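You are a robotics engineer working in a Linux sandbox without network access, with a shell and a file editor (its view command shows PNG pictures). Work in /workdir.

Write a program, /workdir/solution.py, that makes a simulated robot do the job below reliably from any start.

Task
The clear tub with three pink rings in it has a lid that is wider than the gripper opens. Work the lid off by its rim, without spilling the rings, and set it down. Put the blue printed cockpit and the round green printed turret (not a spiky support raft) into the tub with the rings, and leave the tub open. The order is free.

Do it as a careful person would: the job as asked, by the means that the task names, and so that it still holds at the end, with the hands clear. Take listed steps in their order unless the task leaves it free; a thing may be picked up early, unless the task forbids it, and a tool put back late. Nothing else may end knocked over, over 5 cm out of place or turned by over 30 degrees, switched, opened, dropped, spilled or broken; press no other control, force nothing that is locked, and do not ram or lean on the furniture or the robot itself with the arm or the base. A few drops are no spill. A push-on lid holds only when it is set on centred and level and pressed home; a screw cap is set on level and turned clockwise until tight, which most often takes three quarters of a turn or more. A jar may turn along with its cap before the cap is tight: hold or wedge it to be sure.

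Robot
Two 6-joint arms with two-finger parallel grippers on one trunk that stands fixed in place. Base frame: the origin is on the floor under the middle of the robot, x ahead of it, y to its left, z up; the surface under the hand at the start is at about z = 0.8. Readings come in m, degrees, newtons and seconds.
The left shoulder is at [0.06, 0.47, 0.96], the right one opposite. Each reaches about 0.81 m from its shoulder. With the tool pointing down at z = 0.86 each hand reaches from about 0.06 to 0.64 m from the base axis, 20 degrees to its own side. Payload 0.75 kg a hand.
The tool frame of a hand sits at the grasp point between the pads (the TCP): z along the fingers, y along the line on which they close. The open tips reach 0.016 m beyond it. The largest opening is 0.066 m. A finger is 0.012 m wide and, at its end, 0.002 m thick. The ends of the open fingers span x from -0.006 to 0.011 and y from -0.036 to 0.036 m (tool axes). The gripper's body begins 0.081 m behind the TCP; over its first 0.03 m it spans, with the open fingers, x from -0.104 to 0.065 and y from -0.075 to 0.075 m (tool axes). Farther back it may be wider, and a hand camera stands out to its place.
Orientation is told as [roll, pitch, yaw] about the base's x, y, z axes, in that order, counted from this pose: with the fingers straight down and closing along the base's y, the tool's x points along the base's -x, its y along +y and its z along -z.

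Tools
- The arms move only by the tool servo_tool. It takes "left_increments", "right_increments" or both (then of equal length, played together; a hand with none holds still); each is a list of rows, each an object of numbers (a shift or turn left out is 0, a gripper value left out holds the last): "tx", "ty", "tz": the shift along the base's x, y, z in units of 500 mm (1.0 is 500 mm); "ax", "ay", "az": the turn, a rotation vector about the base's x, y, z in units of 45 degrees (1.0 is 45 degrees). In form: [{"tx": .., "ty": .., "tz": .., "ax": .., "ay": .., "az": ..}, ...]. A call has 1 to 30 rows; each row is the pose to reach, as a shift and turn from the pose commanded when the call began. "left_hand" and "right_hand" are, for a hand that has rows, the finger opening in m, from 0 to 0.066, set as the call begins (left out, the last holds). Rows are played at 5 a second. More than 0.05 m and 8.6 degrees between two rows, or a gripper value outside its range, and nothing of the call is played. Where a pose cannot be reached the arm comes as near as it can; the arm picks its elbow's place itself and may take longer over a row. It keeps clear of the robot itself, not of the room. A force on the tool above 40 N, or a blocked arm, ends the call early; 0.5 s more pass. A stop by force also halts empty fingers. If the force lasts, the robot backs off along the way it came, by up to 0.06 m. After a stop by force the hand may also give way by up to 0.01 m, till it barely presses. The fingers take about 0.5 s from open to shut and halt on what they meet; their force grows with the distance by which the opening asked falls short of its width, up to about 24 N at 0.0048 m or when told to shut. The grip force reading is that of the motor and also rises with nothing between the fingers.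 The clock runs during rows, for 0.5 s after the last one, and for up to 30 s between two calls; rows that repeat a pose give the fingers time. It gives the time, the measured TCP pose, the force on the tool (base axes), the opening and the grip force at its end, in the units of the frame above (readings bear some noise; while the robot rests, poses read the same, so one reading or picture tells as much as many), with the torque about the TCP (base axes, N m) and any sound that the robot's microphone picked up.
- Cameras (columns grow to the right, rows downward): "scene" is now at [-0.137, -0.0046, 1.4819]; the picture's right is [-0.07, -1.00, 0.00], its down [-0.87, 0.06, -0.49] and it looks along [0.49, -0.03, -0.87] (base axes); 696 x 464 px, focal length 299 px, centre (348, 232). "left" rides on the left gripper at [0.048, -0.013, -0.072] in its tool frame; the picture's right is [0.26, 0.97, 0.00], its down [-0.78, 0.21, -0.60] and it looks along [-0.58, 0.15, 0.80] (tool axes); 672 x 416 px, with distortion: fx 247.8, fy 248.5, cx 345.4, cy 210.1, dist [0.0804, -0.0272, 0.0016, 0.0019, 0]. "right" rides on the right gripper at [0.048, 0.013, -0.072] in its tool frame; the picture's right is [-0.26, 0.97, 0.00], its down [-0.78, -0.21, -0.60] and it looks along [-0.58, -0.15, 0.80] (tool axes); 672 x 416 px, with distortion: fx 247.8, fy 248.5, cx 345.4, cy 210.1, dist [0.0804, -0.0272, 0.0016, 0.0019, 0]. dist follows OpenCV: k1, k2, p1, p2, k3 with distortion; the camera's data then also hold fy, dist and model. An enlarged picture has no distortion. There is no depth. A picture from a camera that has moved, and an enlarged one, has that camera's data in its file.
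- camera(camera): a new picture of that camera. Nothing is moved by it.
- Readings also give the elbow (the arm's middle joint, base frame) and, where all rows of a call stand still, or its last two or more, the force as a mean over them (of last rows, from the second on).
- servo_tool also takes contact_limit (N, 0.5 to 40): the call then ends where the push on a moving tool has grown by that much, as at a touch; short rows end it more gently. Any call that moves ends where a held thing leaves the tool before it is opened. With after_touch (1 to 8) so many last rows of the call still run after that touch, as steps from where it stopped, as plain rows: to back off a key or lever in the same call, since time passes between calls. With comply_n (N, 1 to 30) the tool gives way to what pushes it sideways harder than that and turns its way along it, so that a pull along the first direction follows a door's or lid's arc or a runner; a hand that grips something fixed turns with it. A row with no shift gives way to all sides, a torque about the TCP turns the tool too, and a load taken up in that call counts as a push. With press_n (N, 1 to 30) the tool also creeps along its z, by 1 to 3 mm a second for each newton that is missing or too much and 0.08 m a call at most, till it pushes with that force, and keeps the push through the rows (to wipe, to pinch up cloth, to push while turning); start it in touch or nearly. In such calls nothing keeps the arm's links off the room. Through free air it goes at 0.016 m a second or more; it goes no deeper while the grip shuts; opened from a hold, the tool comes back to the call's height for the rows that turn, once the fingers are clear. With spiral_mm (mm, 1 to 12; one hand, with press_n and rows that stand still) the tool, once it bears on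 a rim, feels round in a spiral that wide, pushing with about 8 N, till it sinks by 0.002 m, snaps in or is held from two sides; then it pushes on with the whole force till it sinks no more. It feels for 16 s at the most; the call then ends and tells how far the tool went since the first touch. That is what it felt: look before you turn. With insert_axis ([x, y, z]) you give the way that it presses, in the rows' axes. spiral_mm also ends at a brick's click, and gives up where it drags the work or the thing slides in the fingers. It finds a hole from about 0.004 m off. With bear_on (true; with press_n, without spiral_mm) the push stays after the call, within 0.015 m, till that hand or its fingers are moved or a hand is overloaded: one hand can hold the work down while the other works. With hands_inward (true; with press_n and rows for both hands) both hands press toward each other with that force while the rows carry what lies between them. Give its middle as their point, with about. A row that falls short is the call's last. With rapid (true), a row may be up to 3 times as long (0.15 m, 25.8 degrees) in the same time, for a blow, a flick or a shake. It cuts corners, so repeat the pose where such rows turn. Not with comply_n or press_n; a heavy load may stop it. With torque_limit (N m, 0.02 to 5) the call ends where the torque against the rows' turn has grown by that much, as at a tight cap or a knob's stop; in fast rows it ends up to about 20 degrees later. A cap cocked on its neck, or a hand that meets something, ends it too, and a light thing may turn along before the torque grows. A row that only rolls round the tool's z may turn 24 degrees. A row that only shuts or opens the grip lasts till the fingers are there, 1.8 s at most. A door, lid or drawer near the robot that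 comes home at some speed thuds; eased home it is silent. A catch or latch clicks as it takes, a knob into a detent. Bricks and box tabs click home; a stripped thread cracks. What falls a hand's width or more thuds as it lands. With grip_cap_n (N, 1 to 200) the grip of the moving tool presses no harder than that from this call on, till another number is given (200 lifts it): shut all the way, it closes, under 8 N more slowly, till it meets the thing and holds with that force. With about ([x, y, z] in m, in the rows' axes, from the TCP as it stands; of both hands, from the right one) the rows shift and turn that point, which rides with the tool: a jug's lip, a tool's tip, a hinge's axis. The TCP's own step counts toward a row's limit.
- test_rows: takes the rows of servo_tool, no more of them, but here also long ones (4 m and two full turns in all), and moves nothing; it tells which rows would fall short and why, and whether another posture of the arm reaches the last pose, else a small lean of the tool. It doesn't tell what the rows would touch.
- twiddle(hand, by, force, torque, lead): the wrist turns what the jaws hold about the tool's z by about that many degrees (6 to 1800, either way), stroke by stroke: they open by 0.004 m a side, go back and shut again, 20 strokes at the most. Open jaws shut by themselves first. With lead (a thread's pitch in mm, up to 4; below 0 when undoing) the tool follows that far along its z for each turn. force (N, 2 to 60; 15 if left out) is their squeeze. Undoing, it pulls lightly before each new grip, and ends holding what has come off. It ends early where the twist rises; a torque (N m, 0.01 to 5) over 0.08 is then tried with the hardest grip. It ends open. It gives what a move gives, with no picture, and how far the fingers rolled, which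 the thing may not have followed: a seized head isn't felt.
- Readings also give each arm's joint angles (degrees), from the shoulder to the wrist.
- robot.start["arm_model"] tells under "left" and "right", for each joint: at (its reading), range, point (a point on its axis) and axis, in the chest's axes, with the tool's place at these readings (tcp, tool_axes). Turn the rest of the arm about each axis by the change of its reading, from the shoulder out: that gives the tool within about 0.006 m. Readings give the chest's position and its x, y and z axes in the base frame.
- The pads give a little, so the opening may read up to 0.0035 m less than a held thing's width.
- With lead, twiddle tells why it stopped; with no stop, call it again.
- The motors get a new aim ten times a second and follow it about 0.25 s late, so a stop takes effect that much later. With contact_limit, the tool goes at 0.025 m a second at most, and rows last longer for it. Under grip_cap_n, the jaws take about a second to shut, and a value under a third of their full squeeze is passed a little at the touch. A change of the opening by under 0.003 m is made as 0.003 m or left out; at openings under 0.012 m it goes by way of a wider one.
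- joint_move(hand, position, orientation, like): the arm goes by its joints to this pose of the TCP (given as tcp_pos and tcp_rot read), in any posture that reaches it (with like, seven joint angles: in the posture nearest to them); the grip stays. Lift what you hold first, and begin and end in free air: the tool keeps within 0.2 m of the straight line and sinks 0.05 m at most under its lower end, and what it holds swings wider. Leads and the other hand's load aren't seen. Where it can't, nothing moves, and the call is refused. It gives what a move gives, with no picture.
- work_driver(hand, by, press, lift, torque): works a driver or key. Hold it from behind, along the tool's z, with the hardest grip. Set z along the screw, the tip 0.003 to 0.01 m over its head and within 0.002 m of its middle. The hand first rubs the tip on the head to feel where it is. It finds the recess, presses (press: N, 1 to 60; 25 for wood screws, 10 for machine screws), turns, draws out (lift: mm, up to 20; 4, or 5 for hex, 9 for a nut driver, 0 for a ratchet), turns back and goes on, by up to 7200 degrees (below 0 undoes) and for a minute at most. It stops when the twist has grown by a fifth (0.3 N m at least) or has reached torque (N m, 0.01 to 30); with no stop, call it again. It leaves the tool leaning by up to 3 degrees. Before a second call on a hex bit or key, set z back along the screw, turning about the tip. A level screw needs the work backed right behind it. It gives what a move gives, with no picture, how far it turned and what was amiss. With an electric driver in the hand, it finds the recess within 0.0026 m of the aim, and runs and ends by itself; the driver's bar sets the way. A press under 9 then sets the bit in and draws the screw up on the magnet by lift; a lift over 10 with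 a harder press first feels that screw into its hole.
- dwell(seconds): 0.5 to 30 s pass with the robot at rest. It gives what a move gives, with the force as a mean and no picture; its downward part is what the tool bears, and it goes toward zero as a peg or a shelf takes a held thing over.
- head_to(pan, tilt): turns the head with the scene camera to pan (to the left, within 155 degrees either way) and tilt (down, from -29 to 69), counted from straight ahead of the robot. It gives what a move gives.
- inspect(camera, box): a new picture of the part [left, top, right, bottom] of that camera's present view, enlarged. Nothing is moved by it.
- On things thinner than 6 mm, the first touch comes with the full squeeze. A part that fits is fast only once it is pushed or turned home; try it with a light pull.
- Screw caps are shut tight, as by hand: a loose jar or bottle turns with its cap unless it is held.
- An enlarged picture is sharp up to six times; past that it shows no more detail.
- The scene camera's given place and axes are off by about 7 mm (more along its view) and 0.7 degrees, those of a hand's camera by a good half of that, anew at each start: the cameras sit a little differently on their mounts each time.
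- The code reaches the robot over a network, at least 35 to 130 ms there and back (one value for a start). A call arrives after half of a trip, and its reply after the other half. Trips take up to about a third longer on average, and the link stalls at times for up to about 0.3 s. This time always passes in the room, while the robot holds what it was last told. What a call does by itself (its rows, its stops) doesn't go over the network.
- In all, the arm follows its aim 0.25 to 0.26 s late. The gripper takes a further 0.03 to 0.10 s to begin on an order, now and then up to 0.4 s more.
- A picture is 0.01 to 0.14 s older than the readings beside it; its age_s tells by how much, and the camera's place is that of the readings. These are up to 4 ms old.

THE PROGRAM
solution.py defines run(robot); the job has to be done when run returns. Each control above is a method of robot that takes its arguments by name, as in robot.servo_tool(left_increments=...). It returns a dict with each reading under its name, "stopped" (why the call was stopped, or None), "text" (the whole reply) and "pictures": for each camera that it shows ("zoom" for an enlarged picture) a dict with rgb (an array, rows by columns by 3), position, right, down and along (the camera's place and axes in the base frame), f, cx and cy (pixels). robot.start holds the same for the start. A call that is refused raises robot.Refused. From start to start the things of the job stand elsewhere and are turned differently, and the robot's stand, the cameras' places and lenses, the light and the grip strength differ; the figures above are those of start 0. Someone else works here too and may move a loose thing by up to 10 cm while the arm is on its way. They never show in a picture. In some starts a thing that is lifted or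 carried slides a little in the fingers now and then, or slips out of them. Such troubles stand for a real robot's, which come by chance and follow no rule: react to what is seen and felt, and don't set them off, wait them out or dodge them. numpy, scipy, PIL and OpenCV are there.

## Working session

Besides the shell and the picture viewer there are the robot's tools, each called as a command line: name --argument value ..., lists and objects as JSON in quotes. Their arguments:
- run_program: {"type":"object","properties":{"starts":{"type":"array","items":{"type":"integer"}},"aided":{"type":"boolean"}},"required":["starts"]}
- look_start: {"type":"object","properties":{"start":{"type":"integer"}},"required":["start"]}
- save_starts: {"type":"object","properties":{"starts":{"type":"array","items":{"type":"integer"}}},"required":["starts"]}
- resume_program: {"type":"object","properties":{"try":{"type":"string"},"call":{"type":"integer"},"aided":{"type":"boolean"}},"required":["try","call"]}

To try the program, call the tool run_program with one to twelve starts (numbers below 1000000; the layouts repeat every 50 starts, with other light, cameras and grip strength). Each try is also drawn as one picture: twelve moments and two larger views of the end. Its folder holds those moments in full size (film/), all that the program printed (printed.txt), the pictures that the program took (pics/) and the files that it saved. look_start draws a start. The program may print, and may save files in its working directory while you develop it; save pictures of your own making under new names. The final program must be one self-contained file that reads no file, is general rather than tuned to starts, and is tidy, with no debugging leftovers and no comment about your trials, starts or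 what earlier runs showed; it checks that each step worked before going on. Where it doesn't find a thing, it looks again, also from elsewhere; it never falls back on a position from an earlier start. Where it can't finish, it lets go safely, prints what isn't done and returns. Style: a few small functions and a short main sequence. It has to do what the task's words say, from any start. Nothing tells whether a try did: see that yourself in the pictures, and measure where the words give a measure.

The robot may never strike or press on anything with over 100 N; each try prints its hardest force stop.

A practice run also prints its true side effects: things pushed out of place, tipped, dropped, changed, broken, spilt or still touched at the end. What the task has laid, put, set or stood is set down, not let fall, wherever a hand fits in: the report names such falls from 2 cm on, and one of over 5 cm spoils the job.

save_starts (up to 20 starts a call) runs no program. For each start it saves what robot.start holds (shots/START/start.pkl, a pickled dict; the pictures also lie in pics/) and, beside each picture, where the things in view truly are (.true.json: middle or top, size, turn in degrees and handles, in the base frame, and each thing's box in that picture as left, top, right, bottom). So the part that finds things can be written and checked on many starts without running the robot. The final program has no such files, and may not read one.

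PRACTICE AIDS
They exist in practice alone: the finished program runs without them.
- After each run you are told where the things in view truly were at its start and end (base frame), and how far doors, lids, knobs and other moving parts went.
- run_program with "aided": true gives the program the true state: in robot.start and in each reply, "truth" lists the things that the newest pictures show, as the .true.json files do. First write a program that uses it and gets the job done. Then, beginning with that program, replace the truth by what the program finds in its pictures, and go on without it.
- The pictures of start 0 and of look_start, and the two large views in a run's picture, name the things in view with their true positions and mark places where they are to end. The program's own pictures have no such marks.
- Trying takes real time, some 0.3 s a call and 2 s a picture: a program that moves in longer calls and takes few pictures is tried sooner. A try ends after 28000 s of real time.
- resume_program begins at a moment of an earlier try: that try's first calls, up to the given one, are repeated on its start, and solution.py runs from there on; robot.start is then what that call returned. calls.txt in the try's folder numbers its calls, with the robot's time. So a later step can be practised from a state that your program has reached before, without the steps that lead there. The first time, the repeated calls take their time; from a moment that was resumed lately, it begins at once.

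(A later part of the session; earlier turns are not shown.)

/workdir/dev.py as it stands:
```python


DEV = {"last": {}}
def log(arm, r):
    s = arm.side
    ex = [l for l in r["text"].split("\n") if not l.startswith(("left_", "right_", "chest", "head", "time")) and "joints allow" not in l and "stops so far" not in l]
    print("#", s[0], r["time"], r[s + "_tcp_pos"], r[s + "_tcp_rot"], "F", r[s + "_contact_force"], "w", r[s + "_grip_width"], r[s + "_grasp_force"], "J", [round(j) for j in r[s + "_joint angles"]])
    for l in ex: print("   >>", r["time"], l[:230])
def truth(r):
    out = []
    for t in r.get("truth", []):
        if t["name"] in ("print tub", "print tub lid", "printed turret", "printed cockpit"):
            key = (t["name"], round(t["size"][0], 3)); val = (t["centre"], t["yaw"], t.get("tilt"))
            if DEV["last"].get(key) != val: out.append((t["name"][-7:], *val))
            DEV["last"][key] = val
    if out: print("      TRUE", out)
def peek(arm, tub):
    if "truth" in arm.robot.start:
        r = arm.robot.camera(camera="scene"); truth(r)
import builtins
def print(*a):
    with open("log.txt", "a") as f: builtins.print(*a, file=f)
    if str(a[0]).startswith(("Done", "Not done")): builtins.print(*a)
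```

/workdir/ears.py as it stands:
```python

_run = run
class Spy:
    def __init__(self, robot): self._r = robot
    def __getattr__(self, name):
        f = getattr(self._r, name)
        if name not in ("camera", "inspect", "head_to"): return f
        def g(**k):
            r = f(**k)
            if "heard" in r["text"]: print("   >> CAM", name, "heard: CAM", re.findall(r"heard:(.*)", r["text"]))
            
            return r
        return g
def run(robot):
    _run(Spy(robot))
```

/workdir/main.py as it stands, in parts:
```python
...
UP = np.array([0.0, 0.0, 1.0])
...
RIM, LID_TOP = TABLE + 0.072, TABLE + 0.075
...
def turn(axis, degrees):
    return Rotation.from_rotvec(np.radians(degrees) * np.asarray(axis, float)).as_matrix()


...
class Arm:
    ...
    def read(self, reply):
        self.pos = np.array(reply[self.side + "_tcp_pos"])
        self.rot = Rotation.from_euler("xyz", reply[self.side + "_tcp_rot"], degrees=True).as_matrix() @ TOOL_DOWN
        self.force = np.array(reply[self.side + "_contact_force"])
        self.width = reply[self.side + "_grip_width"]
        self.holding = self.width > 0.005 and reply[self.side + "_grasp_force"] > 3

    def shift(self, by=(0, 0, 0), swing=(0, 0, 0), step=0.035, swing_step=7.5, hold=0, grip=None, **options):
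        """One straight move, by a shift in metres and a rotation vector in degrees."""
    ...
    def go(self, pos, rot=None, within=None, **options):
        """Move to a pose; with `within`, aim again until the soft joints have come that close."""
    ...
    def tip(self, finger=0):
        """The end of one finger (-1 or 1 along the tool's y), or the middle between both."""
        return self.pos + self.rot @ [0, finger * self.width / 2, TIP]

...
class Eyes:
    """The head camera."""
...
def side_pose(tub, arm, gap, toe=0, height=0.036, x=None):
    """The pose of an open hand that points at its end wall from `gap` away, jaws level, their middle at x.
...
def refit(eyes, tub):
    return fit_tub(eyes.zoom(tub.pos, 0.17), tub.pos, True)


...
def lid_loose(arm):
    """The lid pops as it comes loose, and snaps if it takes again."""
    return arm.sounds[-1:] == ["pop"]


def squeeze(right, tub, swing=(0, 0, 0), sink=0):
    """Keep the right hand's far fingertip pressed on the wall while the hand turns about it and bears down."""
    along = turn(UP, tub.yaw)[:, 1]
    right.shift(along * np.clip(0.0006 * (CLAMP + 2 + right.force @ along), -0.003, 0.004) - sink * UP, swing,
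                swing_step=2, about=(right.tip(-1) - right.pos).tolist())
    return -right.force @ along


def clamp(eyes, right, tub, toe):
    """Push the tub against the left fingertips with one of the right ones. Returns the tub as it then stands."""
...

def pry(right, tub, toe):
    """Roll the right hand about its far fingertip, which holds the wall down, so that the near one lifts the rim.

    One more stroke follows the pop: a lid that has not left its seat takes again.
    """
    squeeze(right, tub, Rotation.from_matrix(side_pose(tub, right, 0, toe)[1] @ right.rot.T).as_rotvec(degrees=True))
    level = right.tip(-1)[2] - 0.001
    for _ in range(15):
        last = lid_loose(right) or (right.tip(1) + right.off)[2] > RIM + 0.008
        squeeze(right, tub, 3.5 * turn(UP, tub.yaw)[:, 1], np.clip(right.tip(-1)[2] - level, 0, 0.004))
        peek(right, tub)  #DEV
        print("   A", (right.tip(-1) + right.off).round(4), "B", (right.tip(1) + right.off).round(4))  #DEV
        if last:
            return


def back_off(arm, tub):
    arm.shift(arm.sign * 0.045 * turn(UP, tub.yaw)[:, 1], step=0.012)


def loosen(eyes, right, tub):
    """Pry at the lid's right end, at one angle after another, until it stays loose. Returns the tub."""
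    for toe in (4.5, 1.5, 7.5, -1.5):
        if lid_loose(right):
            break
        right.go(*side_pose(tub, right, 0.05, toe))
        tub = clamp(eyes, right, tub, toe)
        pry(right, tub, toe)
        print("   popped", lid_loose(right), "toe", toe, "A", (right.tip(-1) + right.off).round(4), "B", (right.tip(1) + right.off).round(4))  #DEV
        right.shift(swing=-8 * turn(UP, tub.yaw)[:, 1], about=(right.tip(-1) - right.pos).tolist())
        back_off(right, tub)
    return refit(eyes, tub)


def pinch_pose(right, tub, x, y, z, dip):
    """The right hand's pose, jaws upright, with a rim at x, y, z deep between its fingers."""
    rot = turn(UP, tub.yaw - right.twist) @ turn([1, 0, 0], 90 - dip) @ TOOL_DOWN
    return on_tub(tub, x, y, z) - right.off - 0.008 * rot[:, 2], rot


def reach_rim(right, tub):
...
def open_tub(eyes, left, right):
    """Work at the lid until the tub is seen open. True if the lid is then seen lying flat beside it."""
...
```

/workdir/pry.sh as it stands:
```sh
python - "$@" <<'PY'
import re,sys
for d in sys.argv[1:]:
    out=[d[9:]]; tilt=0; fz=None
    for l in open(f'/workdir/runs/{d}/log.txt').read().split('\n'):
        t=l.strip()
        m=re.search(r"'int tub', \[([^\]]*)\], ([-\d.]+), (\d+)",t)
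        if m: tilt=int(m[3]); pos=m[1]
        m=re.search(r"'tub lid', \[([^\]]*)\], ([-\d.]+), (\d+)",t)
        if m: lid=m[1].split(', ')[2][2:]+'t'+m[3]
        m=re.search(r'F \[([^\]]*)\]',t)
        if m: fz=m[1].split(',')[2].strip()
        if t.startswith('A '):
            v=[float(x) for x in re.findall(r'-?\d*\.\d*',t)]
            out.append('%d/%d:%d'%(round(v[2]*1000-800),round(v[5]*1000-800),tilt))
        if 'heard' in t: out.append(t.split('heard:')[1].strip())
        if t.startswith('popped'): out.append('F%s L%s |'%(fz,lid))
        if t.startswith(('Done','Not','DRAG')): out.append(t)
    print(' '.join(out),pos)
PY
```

run_program --starts '[22457,168066,33,27,23,257958]' --aided true

```text
start 22457: the program ran to its end; ended at 139 s after 130 calls; force stops 0; side effects: none; picture: runs/048_start22457/film.png
truly, at the start (base frame, m): print tub middle [0.38, -0.2, 0.836], turned -90.0 degrees; printed cockpit middle [0.274, 0.133, 0.812], turned 63.0 degrees; printed turret middle [0.471, 0.124, 0.814], turned 72.0 degrees; print tub lid middle [0.38, -0.2, 0.87], turned -90.0 degrees; printed collar middle [0.343, -0.253, 0.825], turned -91.0 degrees; printed collar middle [0.343, -0.201, 0.825], turned -91.0 degrees; printed collar middle [0.344, -0.149, 0.825], turned -91.0 degrees; support raft middle [0.535, -0.425, 0.812], turned -50.0 degrees; printed hull middle [0.6, -0.33, 0.815], turned -90.0 degrees; support raft middle [0.535, 0.105, 0.81], turned -110.0 degrees; plastic scraper middle [0.598, -0.16, 0.803], turned -15.0 degrees; turret print middle [0.64, 0.032, 0.921], turned -90.0 degrees; cockpit print middle [0.64, -0.03, 0.918], turned -90.0 degrees; loaded build plate middle [0.64, 0.0,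 0.856], turned -90.0 degrees; sanding block middle [0.704, -0.22, 0.815], turned -90.0 degrees; beaker middle [0.64, -0.5, 0.845], turned -90.0 degrees
truly, at the end (base frame, m): print tub middle [0.382, -0.197, 0.836], turned -90.0 degrees; printed cockpit middle [0.274, 0.133, 0.812], turned 63.0 degrees; printed turret middle [0.471, 0.124, 0.814], turned 72.0 degrees; print tub lid middle [0.384, -0.447, 0.805], turned -89.0 degrees; printed collar middle [0.345, -0.251, 0.825], turned -91.0 degrees; printed collar middle [0.346, -0.199, 0.825], turned -91.0 degrees; support raft middle [0.535, -0.425, 0.812], turned -50.0 degrees; masking tape middle [0.54, -0.575, 0.809], turned -90.0 degrees; printed collar middle [0.346, -0.147, 0.825], turned -91.0 degrees; printed collar middle [0.57, 0.56, 0.813], turned -50.0 degrees; printed hull middle [0.6, -0.33, 0.815], turned -90.0 degrees; beaker middle [0.64, -0.5, 0.845], turned -90.0 degrees; sponge middle [0.56, -0.66, 0.816]
truly, parts that move: kitchen scale tare button slides from 0 (shut) to 2 (open) mm: -0 at the start, -0 to -0 on the way, -0 at the end; stirrer knob turns from 0 (shut) to 180 (open) degrees: 0 at the start, 0 to 0 on the way, 0 at the end
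Done ['pop'] False True

start 168066: the program ran to its end; ended at 139 s after 134 calls; force stops 0; side effects: none; picture: runs/048_start168066/film.png
truly, at the start (base frame, m): print tub middle [0.38, -0.15, 0.836], turned -90.0 degrees; printed cockpit middle [0.274, 0.18, 0.812], turned -35.0 degrees; printed turret middle [0.365, 0.166, 0.814], turned -99.0 degrees; print tub lid middle [0.38, -0.15, 0.87], turned -90.0 degrees; printed collar middle [0.343, -0.151, 0.825], turned -91.0 degrees; printed collar middle [0.344, -0.099, 0.825], turned -91.0 degrees; printed collar middle [0.343, -0.203, 0.825], turned -91.0 degrees; support raft middle [0.535, 0.155, 0.81], turned -110.0 degrees; cockpit print middle [0.64, 0.02, 0.918], turned -90.0 degrees; plastic scraper middle [0.598, -0.109, 0.803], turned -15.0 degrees; printed hull middle [0.6, -0.28, 0.815], turned -90.0 degrees; turret print middle [0.64, 0.082, 0.921], turned -90.0 degrees; loaded build plate middle [0.64, 0.05, 0.856], turned -90.0 degrees; support raft middle [0.535, -0.375, 0.812], turned -50.0 degrees; sanding block middle [0.704, -0.17, 0.815], turned -90.0 degrees
truly, at the end (base frame, m): print tub middle [0.384, -0.15, 0.836], turned -89.0 degrees; printed cockpit middle [0.274, 0.18, 0.812], turned -35.0 degrees; printed turret middle [0.365, 0.166, 0.814], turned -99.0 degrees; print tub lid middle [0.391, -0.404, 0.805], turned -90.0 degrees; printed collar middle [0.347, -0.204, 0.825], turned -90.0 degrees; support raft middle [0.535, -0.375, 0.812], turned -50.0 degrees; masking tape middle [0.54, -0.525, 0.809], turned -90.0 degrees; printed collar middle [0.347, -0.152, 0.825], turned -90.0 degrees; sponge middle [0.56, -0.61, 0.816]; beaker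 middle [0.64, -0.45, 0.845], turned -90.0 degrees; printed collar middle [0.57, 0.61, 0.813], turned -50.0 degrees; printed collar middle [0.348, -0.1, 0.825], turned -90.0 degrees; printed hull middle [0.6, -0.28, 0.815], turned -90.0 degrees
truly, parts that move: kitchen scale tare button slides from 0 (shut) to 2 (open) mm: -0 at the start, -0 to -0 on the way, -0 at the end; stirrer knob turns from 0 (shut) to 180 (open) degrees: 0 at the start, 0 to 0 on the way, 0 at the end
Done ['pop'] False True

start 33: the program ran to its end; ended at 146 s after 148 calls; force stops 0; side effects: none; picture: runs/048_start33/film.png
truly, at the start (base frame, m): print tub middle [0.43, -0.15, 0.836], turned -90.0 degrees; printed cockpit middle [0.391, 0.086, 0.812], turned -115.0 degrees; printed turret middle [0.496, 0.221, 0.814], turned 33.0 degrees; print tub lid middle [0.43, -0.15, 0.87], turned -90.0 degrees; printed collar middle [0.393, -0.203, 0.825], turned -91.0 degrees; printed collar middle [0.393, -0.151, 0.825], turned -91.0 degrees; printed collar middle [0.394, -0.099, 0.825], turned -91.0 degrees; support raft middle [0.585, 0.155, 0.81], turned -110.0 degrees; turret print middle [0.69, 0.082, 0.921], turned -90.0 degrees; cockpit print middle [0.69, 0.02, 0.918], turned -90.0 degrees; support raft middle [0.585, -0.375, 0.812], turned -50.0 degrees; loaded build plate middle [0.69, 0.05, 0.856], turned -90.0 degrees
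truly, at the end (base frame, m): print tub middle [0.428, -0.143, 0.836], turned -89.0 degrees; printed cockpit middle [0.391, 0.086, 0.812], turned -115.0 degrees; printed turret middle [0.496, 0.221, 0.814], turned 33.0 degrees; print tub lid middle [0.449, -0.395, 0.805], turned -86.0 degrees; printed collar middle [0.391, -0.197, 0.825], turned -91.0 degrees; printed collar middle [0.392, -0.145, 0.825], turned -91.0 degrees; support raft middle [0.585, -0.375, 0.812], turned -50.0 degrees; masking tape middle [0.59, -0.525, 0.809], turned -90.0 degrees; printed collar middle [0.393, -0.092, 0.825], turned -91.0 degrees
truly, parts that move: kitchen scale tare button slides from 0 (shut) to 2 (open) mm: -0 at the start, -0 to -0 on the way, -0 at the end; stirrer knob turns from 0 (shut) to 180 (open) degrees: 0 at the start, 0 to 0 on the way, 0 at the end
Done ['pop'] False True

start 27: the program ran to its end; ended at 141 s after 133 calls; force stops 0; side effects: none; picture: runs/048_start27/film.png
truly, at the start (base frame, m): print tub middle [0.33, -0.15, 0.836], turned -90.0 degrees; printed cockpit middle [0.332, 0.21, 0.812], turned -60.0 degrees; printed turret middle [0.481, 0.021, 0.814], turned -1.0 degrees; print tub lid middle [0.33, -0.15, 0.87], turned -90.0 degrees; printed collar middle [0.293, -0.151, 0.825], turned -91.0 degrees; printed collar middle [0.294, -0.099, 0.825], turned -91.0 degrees; printed collar middle [0.293, -0.203, 0.825], turned -91.0 degrees; support raft middle [0.485, 0.155, 0.81], turned -110.0 degrees; turret print middle [0.59, 0.082, 0.921], turned -90.0 degrees; cockpit print middle [0.59, 0.02, 0.918], turned -90.0 degrees; loaded build plate middle [0.59, 0.05, 0.856], turned -90.0 degrees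; printed cockpit middle [0.57, 0.26, 0.814], turned -70.0 degrees; steel parts tray middle [0.57, 0.3, 0.81], turned -88.0 degrees; plastic scraper middle [0.548, -0.109, 0.803], turned -15.0 degrees; printed hull middle [0.55, -0.28, 0.815], turned -90.0 degrees; support raft middle [0.485, -0.375, 0.812], turned -50.0 degrees
truly, at the end (base frame, m): print tub middle [0.331, -0.15, 0.836], turned -89.0 degrees; printed cockpit middle [0.332, 0.21, 0.812], turned -60.0 degrees; printed turret middle [0.481, 0.021, 0.814], turned -1.0 degrees; print tub lid middle [0.341, -0.402, 0.805], turned -89.0 degrees; support raft middle [0.485, -0.375, 0.812], turned -50.0 degrees; masking tape middle [0.49, -0.525, 0.809], turned -90.0 degrees; printed collar middle [0.294, -0.204, 0.825], turned -90.0 degrees; sponge middle [0.51, -0.61, 0.816]; beaker middle [0.59, -0.45, 0.845], turned -90.0 degrees; printed collar middle [0.294, -0.152, 0.825], turned -90.0 degrees; printed collar middle [0.52, 0.61, 0.813], turned -50.0 degrees; printed hull middle [0.55, -0.28, 0.815], turned -90.0 degrees; printed collar middle [0.294, -0.1, 0.825], turned -90.0 degrees; support raft middle [0.61, 0.45, 0.808], turned -25.0 degrees; steel parts tray middle [0.57, 0.3, 0.81], turned -88.0 degrees; stirring bar middle [0.61, -0.58, 0.805], turned -70.0 degrees
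truly, parts that move: kitchen scale tare button slides from 0 (shut) to 2 (open) mm: -0 at the start, -0 to -0 on the way, -0 at the end; stirrer knob turns from 0 (shut) to 180 (open) degrees: 0 at the start, 0 to 0 on the way, 0 at the end
Done ['pop'] False True

start 23: the program ran to its end; ended at 146 s after 133 calls; force stops 0; side effects: none; picture: runs/048_start23/film.png
truly, at the start (base frame, m): print tub middle [0.38, -0.15, 0.836], turned -90.0 degrees; printed cockpit middle [0.368, 0.236, 0.812], turned 77.0 degrees; printed turret middle [0.342, 0.096, 0.814], turned -11.0 degrees; print tub lid middle [0.38, -0.15, 0.87], turned -90.0 degrees; printed collar middle [0.344, -0.099, 0.825], turned -91.0 degrees; printed collar middle [0.343, -0.151, 0.825], turned -91.0 degrees; printed collar middle [0.343, -0.203, 0.825], turned -91.0 degrees; support raft middle [0.535, 0.155, 0.81], turned -110.0 degrees; turret print middle [0.64, 0.082, 0.921], turned -90.0 degrees; cockpit print middle [0.64, 0.02, 0.918], turned -90.0 degrees; loaded build plate middle [0.64, 0.05, 0.856], turned -90.0 degrees; plastic scraper middle [0.598, -0.109, 0.803], turned -15.0 degrees
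truly, at the end (base frame, m): print tub middle [0.382, -0.149, 0.836], turned -89.0 degrees; printed cockpit middle [0.368, 0.236, 0.812], turned 77.0 degrees; printed turret middle [0.342, 0.096, 0.814], turned -11.0 degrees; print tub lid middle [0.391, -0.399, 0.805], turned -88.0 degrees; printed collar middle [0.346, -0.203, 0.825], turned -90.0 degrees; support raft middle [0.535, -0.375, 0.812], turned -50.0 degrees; masking tape middle [0.54, -0.525, 0.809], turned -90.0 degrees; printed collar middle [0.346, -0.151, 0.825], turned -90.0 degrees; sponge middle [0.56, -0.61, 0.816]; beaker middle [0.64, -0.45, 0.845], turned -90.0 degrees; printed collar middle [0.57, 0.61, 0.813], turned -50.0 degrees; printed collar middle [0.346, -0.098, 0.825], turned -90.0 degrees; printed hull middle [0.6, -0.28, 0.815], turned -90.0 degrees
truly, parts that move: kitchen scale tare button slides from 0 (shut) to 2 (open) mm: -0 at the start, -0 to -0 on the way, -0 at the end; stirrer knob turns from 0 (shut) to 180 (open) degrees: 0 at the start, 0 to 0 on the way, 0 at the end
Done ['pop'] False True

start 257958: the program ran to its end; ended at 165 s after 155 calls; force stops 0; side effects: none; picture: runs/048_start257958/film.png
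truly, at the start (base frame, m): print tub middle [0.38, -0.2, 0.836], turned -90.0 degrees; printed cockpit middle [0.352, 0.168, 0.812], turned -38.0 degrees; printed turret middle [0.562, 0.015, 0.814], turned -23.0 degrees; print tub lid middle [0.38, -0.2, 0.87], turned -90.0 degrees; printed collar middle [0.343, -0.253, 0.825], turned -91.0 degrees; printed collar middle [0.343, -0.201, 0.825], turned -91.0 degrees; printed collar middle [0.344, -0.149, 0.825], turned -91.0 degrees; support raft middle [0.535, -0.425, 0.812], turned -50.0 degrees; printed hull middle [0.6, -0.33, 0.815], turned -90.0 degrees; plastic scraper middle [0.598, -0.16, 0.803], turned -15.0 degrees; support raft middle [0.535, 0.105, 0.81], turned -110.0 degrees; turret print middle [0.64, 0.032, 0.921], turned -90.0 degrees; cockpit print middle [0.64, -0.03, 0.918], turned -90.0 degrees; beaker middle [0.64, -0.5, 0.845], turned -90.0 degrees; loaded build plate middle [0.64, 0.0, 0.856], turned -90.0 degrees; masking tape middle [0.54, -0.575, 0.809], turned -90.0 degrees
truly, at the end (base frame, m): print tub middle [0.406, -0.189, 0.836], turned -91.0 degrees; printed cockpit middle [0.352, 0.168, 0.812], turned -38.0 degrees; printed turret middle [0.562, 0.015, 0.814], turned -23.0 degrees; printed collar middle [0.372, -0.241, 0.825], turned -92.0 degrees; print tub lid middle [0.407, -0.182, 0.873], turned -91.0 degrees; support raft middle [0.535, -0.425, 0.812], turned -50.0 degrees; printed collar middle [0.373, -0.187, 0.825], turned -91.0 degrees; masking tape middle [0.54, -0.575, 0.809], turned -90.0 degrees; printed collar middle [0.373, -0.134, 0.825], turned -91.0 degrees; printed collar middle [0.57, 0.56, 0.813], turned -50.0 degrees; sponge middle [0.56, -0.66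, 0.816]; beaker middle [0.64, -0.5, 0.845], turned -90.0 degrees; printed hull middle [0.6, -0.33, 0.815], turned -90.0 degrees
truly, parts that move: kitchen scale tare button slides from 0 (shut) to 2 (open) mm: -0 at the start, -0 to -0 on the way, -0 at the end
Done ['pop', 'snap', 'pop'] True False
```

```bash
cd /workdir; ./pry.sh $(ls runs | grep ^048); grep -E 'CAM' runs/048*/log.txt | cut -c1-200
```

```text
168066 36/39:0 35/43:0 36/47:0 36/51:0 pop 36/54:0 36/59:0 F6.7 L873t2 | Done ['pop'] False True 0.384, -0.15, 0.836
22457 35/38:0 35/41:0 pop 34/44:0 34/48:0 F4.2 L873t2 | Done ['pop'] False True 0.382, -0.197, 0.836
23 34/38:0 35/42:0 35/46:0 pop 34/49:0 35/53:0 F10.3 L873t2 | Done ['pop'] False True 0.382, -0.149, 0.836
257958 34/38:0 34/42:0 34/45:0 pop 31/46:0 snap 30/48:0 F3.5 L87t0 | 40/42:1 39/45:1 38/48:2 38/51:3 39/57:5 38/60:6 38/63:8 38/67:10 38/71:11 40/76:12 39/78:11 38/80:11 40/85:12 F5.4 L89t12 | 41/44:1 38/45:0 38/49:0 38/53:0 39/56:1 40/60:2 39/63:2 pop 36/65:2 36/69:2 F3.3 L876t3 | Done ['pop', 'snap', 'pop'] True False 0.406, -0.189, 0.836
27 36/39:0 35/43:0 35/47:0 35/50:0 pop 35/53:0 34/57:0 F9.8 L873t2 | Done ['pop'] False True 0.331, -0.15, 0.836
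33 34/38:0 34/42:0 34/46:1 34/49:0 34/53:0 34/57:1 36/62:3 37/66:5 38/69:7 pop 33/69:0 33/72:0 F10.6 L877t4 | Done ['pop'] False True 0.428, -0.143, 0.836
```

```bash
cd /workdir; f=runs/048_start257958/log.txt; grep CAL $f; c(){ grep -v -E 'tips|Tub\(|lid place|^# l' | sed -E "s/ J \[.*//; s/ +/ /g; s/ w 0.06[0-9]* 0.[0-9]//; s/'int tub'/T/; s/'tub lid'/L/" | cut -c1-130; }; awk '/CAL right/{f=1} f{print} /popped/{exit}' $f | c | tail -22; echo ....; awk '/toe 7.5/{f=1} f' $f | c | head -32
```

```text
   CAL left [-0.0108  0.0233 -0.004 ] -1.1 0.0011
   CAL right [-0.0453  0.0182 -0.02  ] 7.2 0.0011
# r 62.9 [0.3989, -0.3279, 0.8616] [0.5, -59.5, 85.3] F [6.6, -14.6, -2.1]
# r 63.7 [0.3996, -0.3273, 0.8616] [0.5, -59.5, 85.0] F [6.5, -16.2, -2.3]
 TRUE [(T, [0.383, -0.209, 0.836], -90.0, 0), (L, [0.383, -0.209, 0.87], -90.0, 0)]
# r 66.9 [0.3997, -0.3271, 0.8617] [0.5, -59.4, 84.9] F [-4.4, -11.4, 0.8]
# r 67.9 [0.401, -0.3252, 0.8644] [6.4, -59.0, 79.3] F [-8.4, -14.0, 3.5]
 TRUE [(T, [0.384, -0.208, 0.836], -90.0, 0), (L, [0.384, -0.208, 0.87], -90.0, 0)]
 A [ 0.3892 -0.2963 0.8343] B [ 0.3237 -0.2903 0.8381]
# r 68.9 [0.4022, -0.3238, 0.8661] [12.5, -58.7, 74.3] F [-10.1, -15.3, 4.5]
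 TRUE [(T, [0.385, -0.207, 0.836], -90.0, 0), (L, [0.385, -0.207, 0.87], -90.0, 0)]
 A [ 0.3898 -0.2947 0.8343] B [ 0.3246 -0.289 0.8417]
# r 70.0 [0.4032, -0.3227, 0.8677] [16.8, -58.0, 70.9] F [-10.2, -15.6, 6.4]
 TRUE [(T, [0.386, -0.207, 0.836], -90.0, 0), (L, [0.386, -0.207, 0.87], -90.0, 0)]
 A [ 0.3902 -0.2935 0.8345] B [ 0.3253 -0.2881 0.8446]
# r 71.0 [0.403, -0.3207, 0.8665] [24.0, -56.5, 65.0] F [-7.4, -14.5, 6.3]
 >> 71.0 heard: pop
 TRUE [(T, [0.386, -0.206, 0.836], -90.0, 0), (L, [0.387, -0.205, 0.87], -90.0, 0)]
 A [ 0.389 -0.2913 0.831 ] B [ 0.3249 -0.2862 0.8458]
# r 72.1 [0.4035, -0.3191, 0.8668] [28.1, -55.3, 62.2] F [-10.8, -15.5, 3.5]
 >> 72.1 heard: snap
 TRUE [(T, [0.387, -0.206, 0.836], -90.0, 0), (L, [0.388, -0.204, 0.87], -90.0, 0)]
 A [ 0.3886 -0.2894 0.8299] B [ 0.3253 -0.2849 0.8476]
 popped False toe 4.5 A [ 0.3886 -0.2894 0.8299] B [ 0.3253 -0.2849 0.8476]
....
 popped True toe 7.5 A [ 0.3919 -0.2813 0.8358] B [ 0.3347 -0.28 0.8686]
# r 128.7 [0.4105, -0.3132, 0.8707] [41.3, -52.4, 54.2] F [11.2, -19.3, -0.1]
# r 130.1 [0.4039, -0.3401, 0.873] [41.5, -53.7, 55.6] F [3.7, 1.0, -4.4]
 TRUE [(T, [0.405, -0.209, 0.836], -90.0, 0), (L, [0.406, -0.204, 0.869], -90.0, 0)]
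# r 135.0 [0.4355, -0.3641, 0.9032] [69.5, 0.1, -6.3] F [11.0, -2.8, -7.7] w 0.046 0.0
# r 135.8 [0.4372, -0.3586, 0.9018] [69.7, 0.5, -7.7] F [10.0, -4.0, -7.3] w 0.046 0.1
# r 136.6 [0.4347, -0.3485, 0.8996] [69.9, 0.0, -7.4] F [10.5, -3.2, -7.0] w 0.046 0.0
# r 137.4 [0.4356, -0.3401, 0.8998] [70.1, -0.6, -7.3] F [7.8, -2.1, -1.9] w 0.046 0.0
# r 138.1 [0.4346, -0.3325, 0.8989] [70.0, -0.5, -7.0] F [7.1, -3.2, -3.5] w 0.046 0.2
# r 138.9 [0.4349, -0.3247, 0.8984] [69.9, 0.1, -7.2] F [7.8, -2.1, -3.0] w 0.046 0.1
# r 139.7 [0.4361, -0.3223, 0.8979] [69.8, 0.1, -7.6] F [2.0, -6.0, -0.2] w 0.046 0.1
# r 140.5 [0.44, -0.3199, 0.898] [69.8, 0.0, -8.8] F [2.3, -18.3, 1.4] w 0.0464 0.7
# r 142.8 [0.4396, -0.3198, 0.898] [69.8, -0.2, -8.5] F [2.5, -10.4, 0.0] w 0.0464 1.4
# r 151.9 [0.4359, -0.3109, 0.8989] [70.2, -0.4, -7.2] F [2.9, 0.0, 0.4] w 0.0121 32.4
# r 153.3 [0.4338, -0.3105, 0.9224] [70.2, 1.0, -7.3] F [-0.8, 1.2, -8.2] w 0.0109 32.6
# r 154.3 [0.4336, -0.3105, 0.9227] [70.1, 1.3, -7.3] F [1.7, 0.0, -8.5] w 0.0179 0.1
# r 155.7 [0.4339, -0.3106, 0.9231] [70.1, 1.2, -7.3] F [1.3, -0.5, -8.4] w 0.0 24.9
# r 157.4 [0.4332, -0.3493, 0.9349] [70.3, 1.0, -7.3] F [-0.6, 1.1, -9.3] w 0.0261 0.1
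# r 158.4 [0.4333, -0.3497, 0.9643] [70.3, 1.1, -7.4] F [-0.5, 1.5, -8.2] w 0.0261 0.1
# r 161.0 [0.2856, -0.4502, 1.0684] [0.6, 1.0, 2.2] F [2.2, -1.2, -7.1]
 TRUE [(T, [0.406, -0.189, 0.836], -91.0, 0), (L, [0.407, -0.182, 0.873], -91.0, 2)]
 LID 0.1683027 [0.069 0.217 0. ] -90.0
Done ['pop', 'snap', 'pop'] True False
```

```bash
cd /workdir; python - <<'E'
s=open('main.py').read()
def rep(a,b):
    global s
    assert s.count(a)==1,(s.count(a),a)
    s=s.replace(a,b)
i=s.index("def pry(right"); j=s.index("def back_off")
s=s[:i]+'''def pry(right, tub, toe):
    """Roll the right hand about its far fingertip, which holds the wall down, so that the near one lifts the rim.

    After an early pop the lid has hardly left its seat and would take again, so it is lifted by one more stroke.
    """
    squeeze(right, tub, Rotation.from_matrix(side_pose(tub, right, 0, toe)[1] @ right.rot.T).as_rotvec(degrees=True))
    level = right.tip(-1)[2] - 0.001
    for _ in range(15):
        loose = lid_loose(right)
        sink = -0.002 if loose else np.clip(right.tip(-1)[2] - level, 0, 0.004)
        squeeze(right, tub, 3.5 * turn(UP, tub.yaw)[:, 1], sink)
        peek(right, tub)  #DEV
        print("   A", (right.tip(-1) + right.off).round(4), "B", (right.tip(1) + right.off).round(4))  #DEV
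        height = (right.tip(1) + right.off)[2] - RIM
        if height > 0.012 or lid_loose(right) and (loose or height > -0.012):
            return


'''+s[j:]
i=s.index("def loosen("); j=s.index("def pinch_pose")
s=s[:i]+'''def loosen(eyes, right, tub):
    """Pry at the lid's right end until it stays loose, at another angle where nothing was heard. Returns the tub."""
    toes = itertools.cycle((4.5, 7.5, 1.5))
    toe = next(toes)
    for _ in range(4):
        heard = len(right.sounds)
        right.go(*side_pose(tub, right, 0.05, toe))
        tub = clamp(eyes, right, tub, toe)
        pry(right, tub, toe)
        print("   popped", lid_loose(right), "toe", toe, "A", (right.tip(-1) + right.off).round(4), "B", (right.tip(1) + right.off).round(4))  #DEV
        right.shift(swing=-8 * turn(UP, tub.yaw)[:, 1], about=(right.tip(-1) - right.pos).tolist())
        back_off(right, tub)
        if lid_loose(right):
            break
        if len(right.sounds) == heard:
            toe = next(toes)
    return refit(eyes, tub)


'''+s[j:]
open('main.py','w').write(s)
E
cat > resumetest.py <<'E'

def camera_error(picture, arm): return np.zeros(3)
def run(robot):
    sounds = ["pop"]
    for s in ("left", "right"): robot.start.setdefault("pictures", {}).setdefault(s, None)
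    left, right = Arm(robot, "left", sounds), Arm(robot, "right", sounds)
    left.off, left.twist = np.array([-0.0108, 0.0233, -0.004]), -1.1
    right.off, right.twist = np.array([-0.0453, 0.0182, -0.02]), 7.2
    eyes = Eyes(robot)
    try: print("Done", open_tub(eyes, left, right), sounds)
    except Unfinished as e: print("Not done", e)
E
cat main.py dev.py resumetest.py > solution.py; tail -8 runs/048_start257958/calls.txt
```

```text
148 154.3 s servo_tool
149 155.7 s servo_tool
150 157.4 s servo_tool
151 158.4 s servo_tool
152 161.0 s servo_tool
153 161.1 s camera
154 161.3 s inspect
155 165.0 s inspect
```

resume_program --try "048_start257958" --call 152 --aided true

```text
start 257958: the program ran to its end; ended at 218 s after 72 calls; force stops 0; side effects: none; picture: runs/049_start257958/film.png
truly, at the start (base frame, m): print tub middle [0.38, -0.2, 0.836], turned -90.0 degrees; printed cockpit middle [0.352, 0.168, 0.812], turned -38.0 degrees; printed turret middle [0.562, 0.015, 0.814], turned -23.0 degrees; print tub lid middle [0.38, -0.2, 0.87], turned -90.0 degrees; printed collar middle [0.343, -0.253, 0.825], turned -91.0 degrees; printed collar middle [0.343, -0.201, 0.825], turned -91.0 degrees; printed collar middle [0.344, -0.149, 0.825], turned -91.0 degrees; support raft middle [0.535, -0.425, 0.812], turned -50.0 degrees; printed hull middle [0.6, -0.33, 0.815], turned -90.0 degrees; plastic scraper middle [0.598, -0.16, 0.803], turned -15.0 degrees; support raft middle [0.535, 0.105, 0.81], turned -110.0 degrees; turret print middle [0.64, 0.032, 0.921], turned -90.0 degrees; cockpit print middle [0.64, -0.03, 0.918], turned -90.0 degrees; beaker middle [0.64, -0.5, 0.845], turned -90.0 degrees; loaded build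 plate middle [0.64, 0.0, 0.856], turned -90.0 degrees; masking tape middle [0.54, -0.575, 0.809], turned -90.0 degrees
truly, at the end (base frame, m): print tub middle [0.406, -0.167, 0.836], turned -90.0 degrees; printed cockpit middle [0.352, 0.168, 0.812], turned -38.0 degrees; printed turret middle [0.562, 0.015, 0.814], turned -23.0 degrees; print tub lid middle [0.391, -0.41, 0.805], turned -90.0 degrees; printed collar middle [0.373, -0.219, 0.825], turned -92.0 degrees; support raft middle [0.535, -0.425, 0.812], turned -50.0 degrees; masking tape middle [0.54, -0.575, 0.809], turned -90.0 degrees; printed collar middle [0.374, -0.166, 0.825], turned -91.0 degrees; printed collar middle [0.57, 0.56, 0.813], turned -50.0 degrees; sponge middle [0.56, -0.66, 0.816]; beaker middle [0.64, -0.5, 0.845], turned -90.0 degrees; printed hull middle [0.6, -0.33, 0.815], turned -90.0 degrees; printed collar middle [0.373, -0.111, 0.825], turned -91.0 degrees
truly, parts that move: kitchen scale tare button slides from 0 (shut) to 2 (open) mm: -0 at the start, -0 to -0 on the way, -0 at the end; stirrer knob turns from 0 (shut) to 180 (open) degrees: 0 at the start, 0 to 0 on the way, 0 at the end
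Done True ['pop']
```

```bash
cd /workdir; cat > prytest.py <<'E'

def run(robot):
    sounds = []
    left, right = Arm(robot, "left", sounds), Arm(robot, "right", sounds)
    eyes = Eyes(robot)
    try: print("Done", open_tub(eyes, left, right), sounds)
    except Unfinished as e: print("Not done", e)
E
cat main.py dev.py prytest.py ears.py > solution.py; python -c "
import random
random.seed(6)
print([random.randrange(20,19999)*50+k for k in random.sample(range(40),20)])"
```

```text
[155386, 317155, 924131, 908016, 436002, 145350, 696809, 550830, 153573, 594310, 672674, 411384, 730408, 154615, 324025, 478056, 160837, 75813, 965317, 330121]
```

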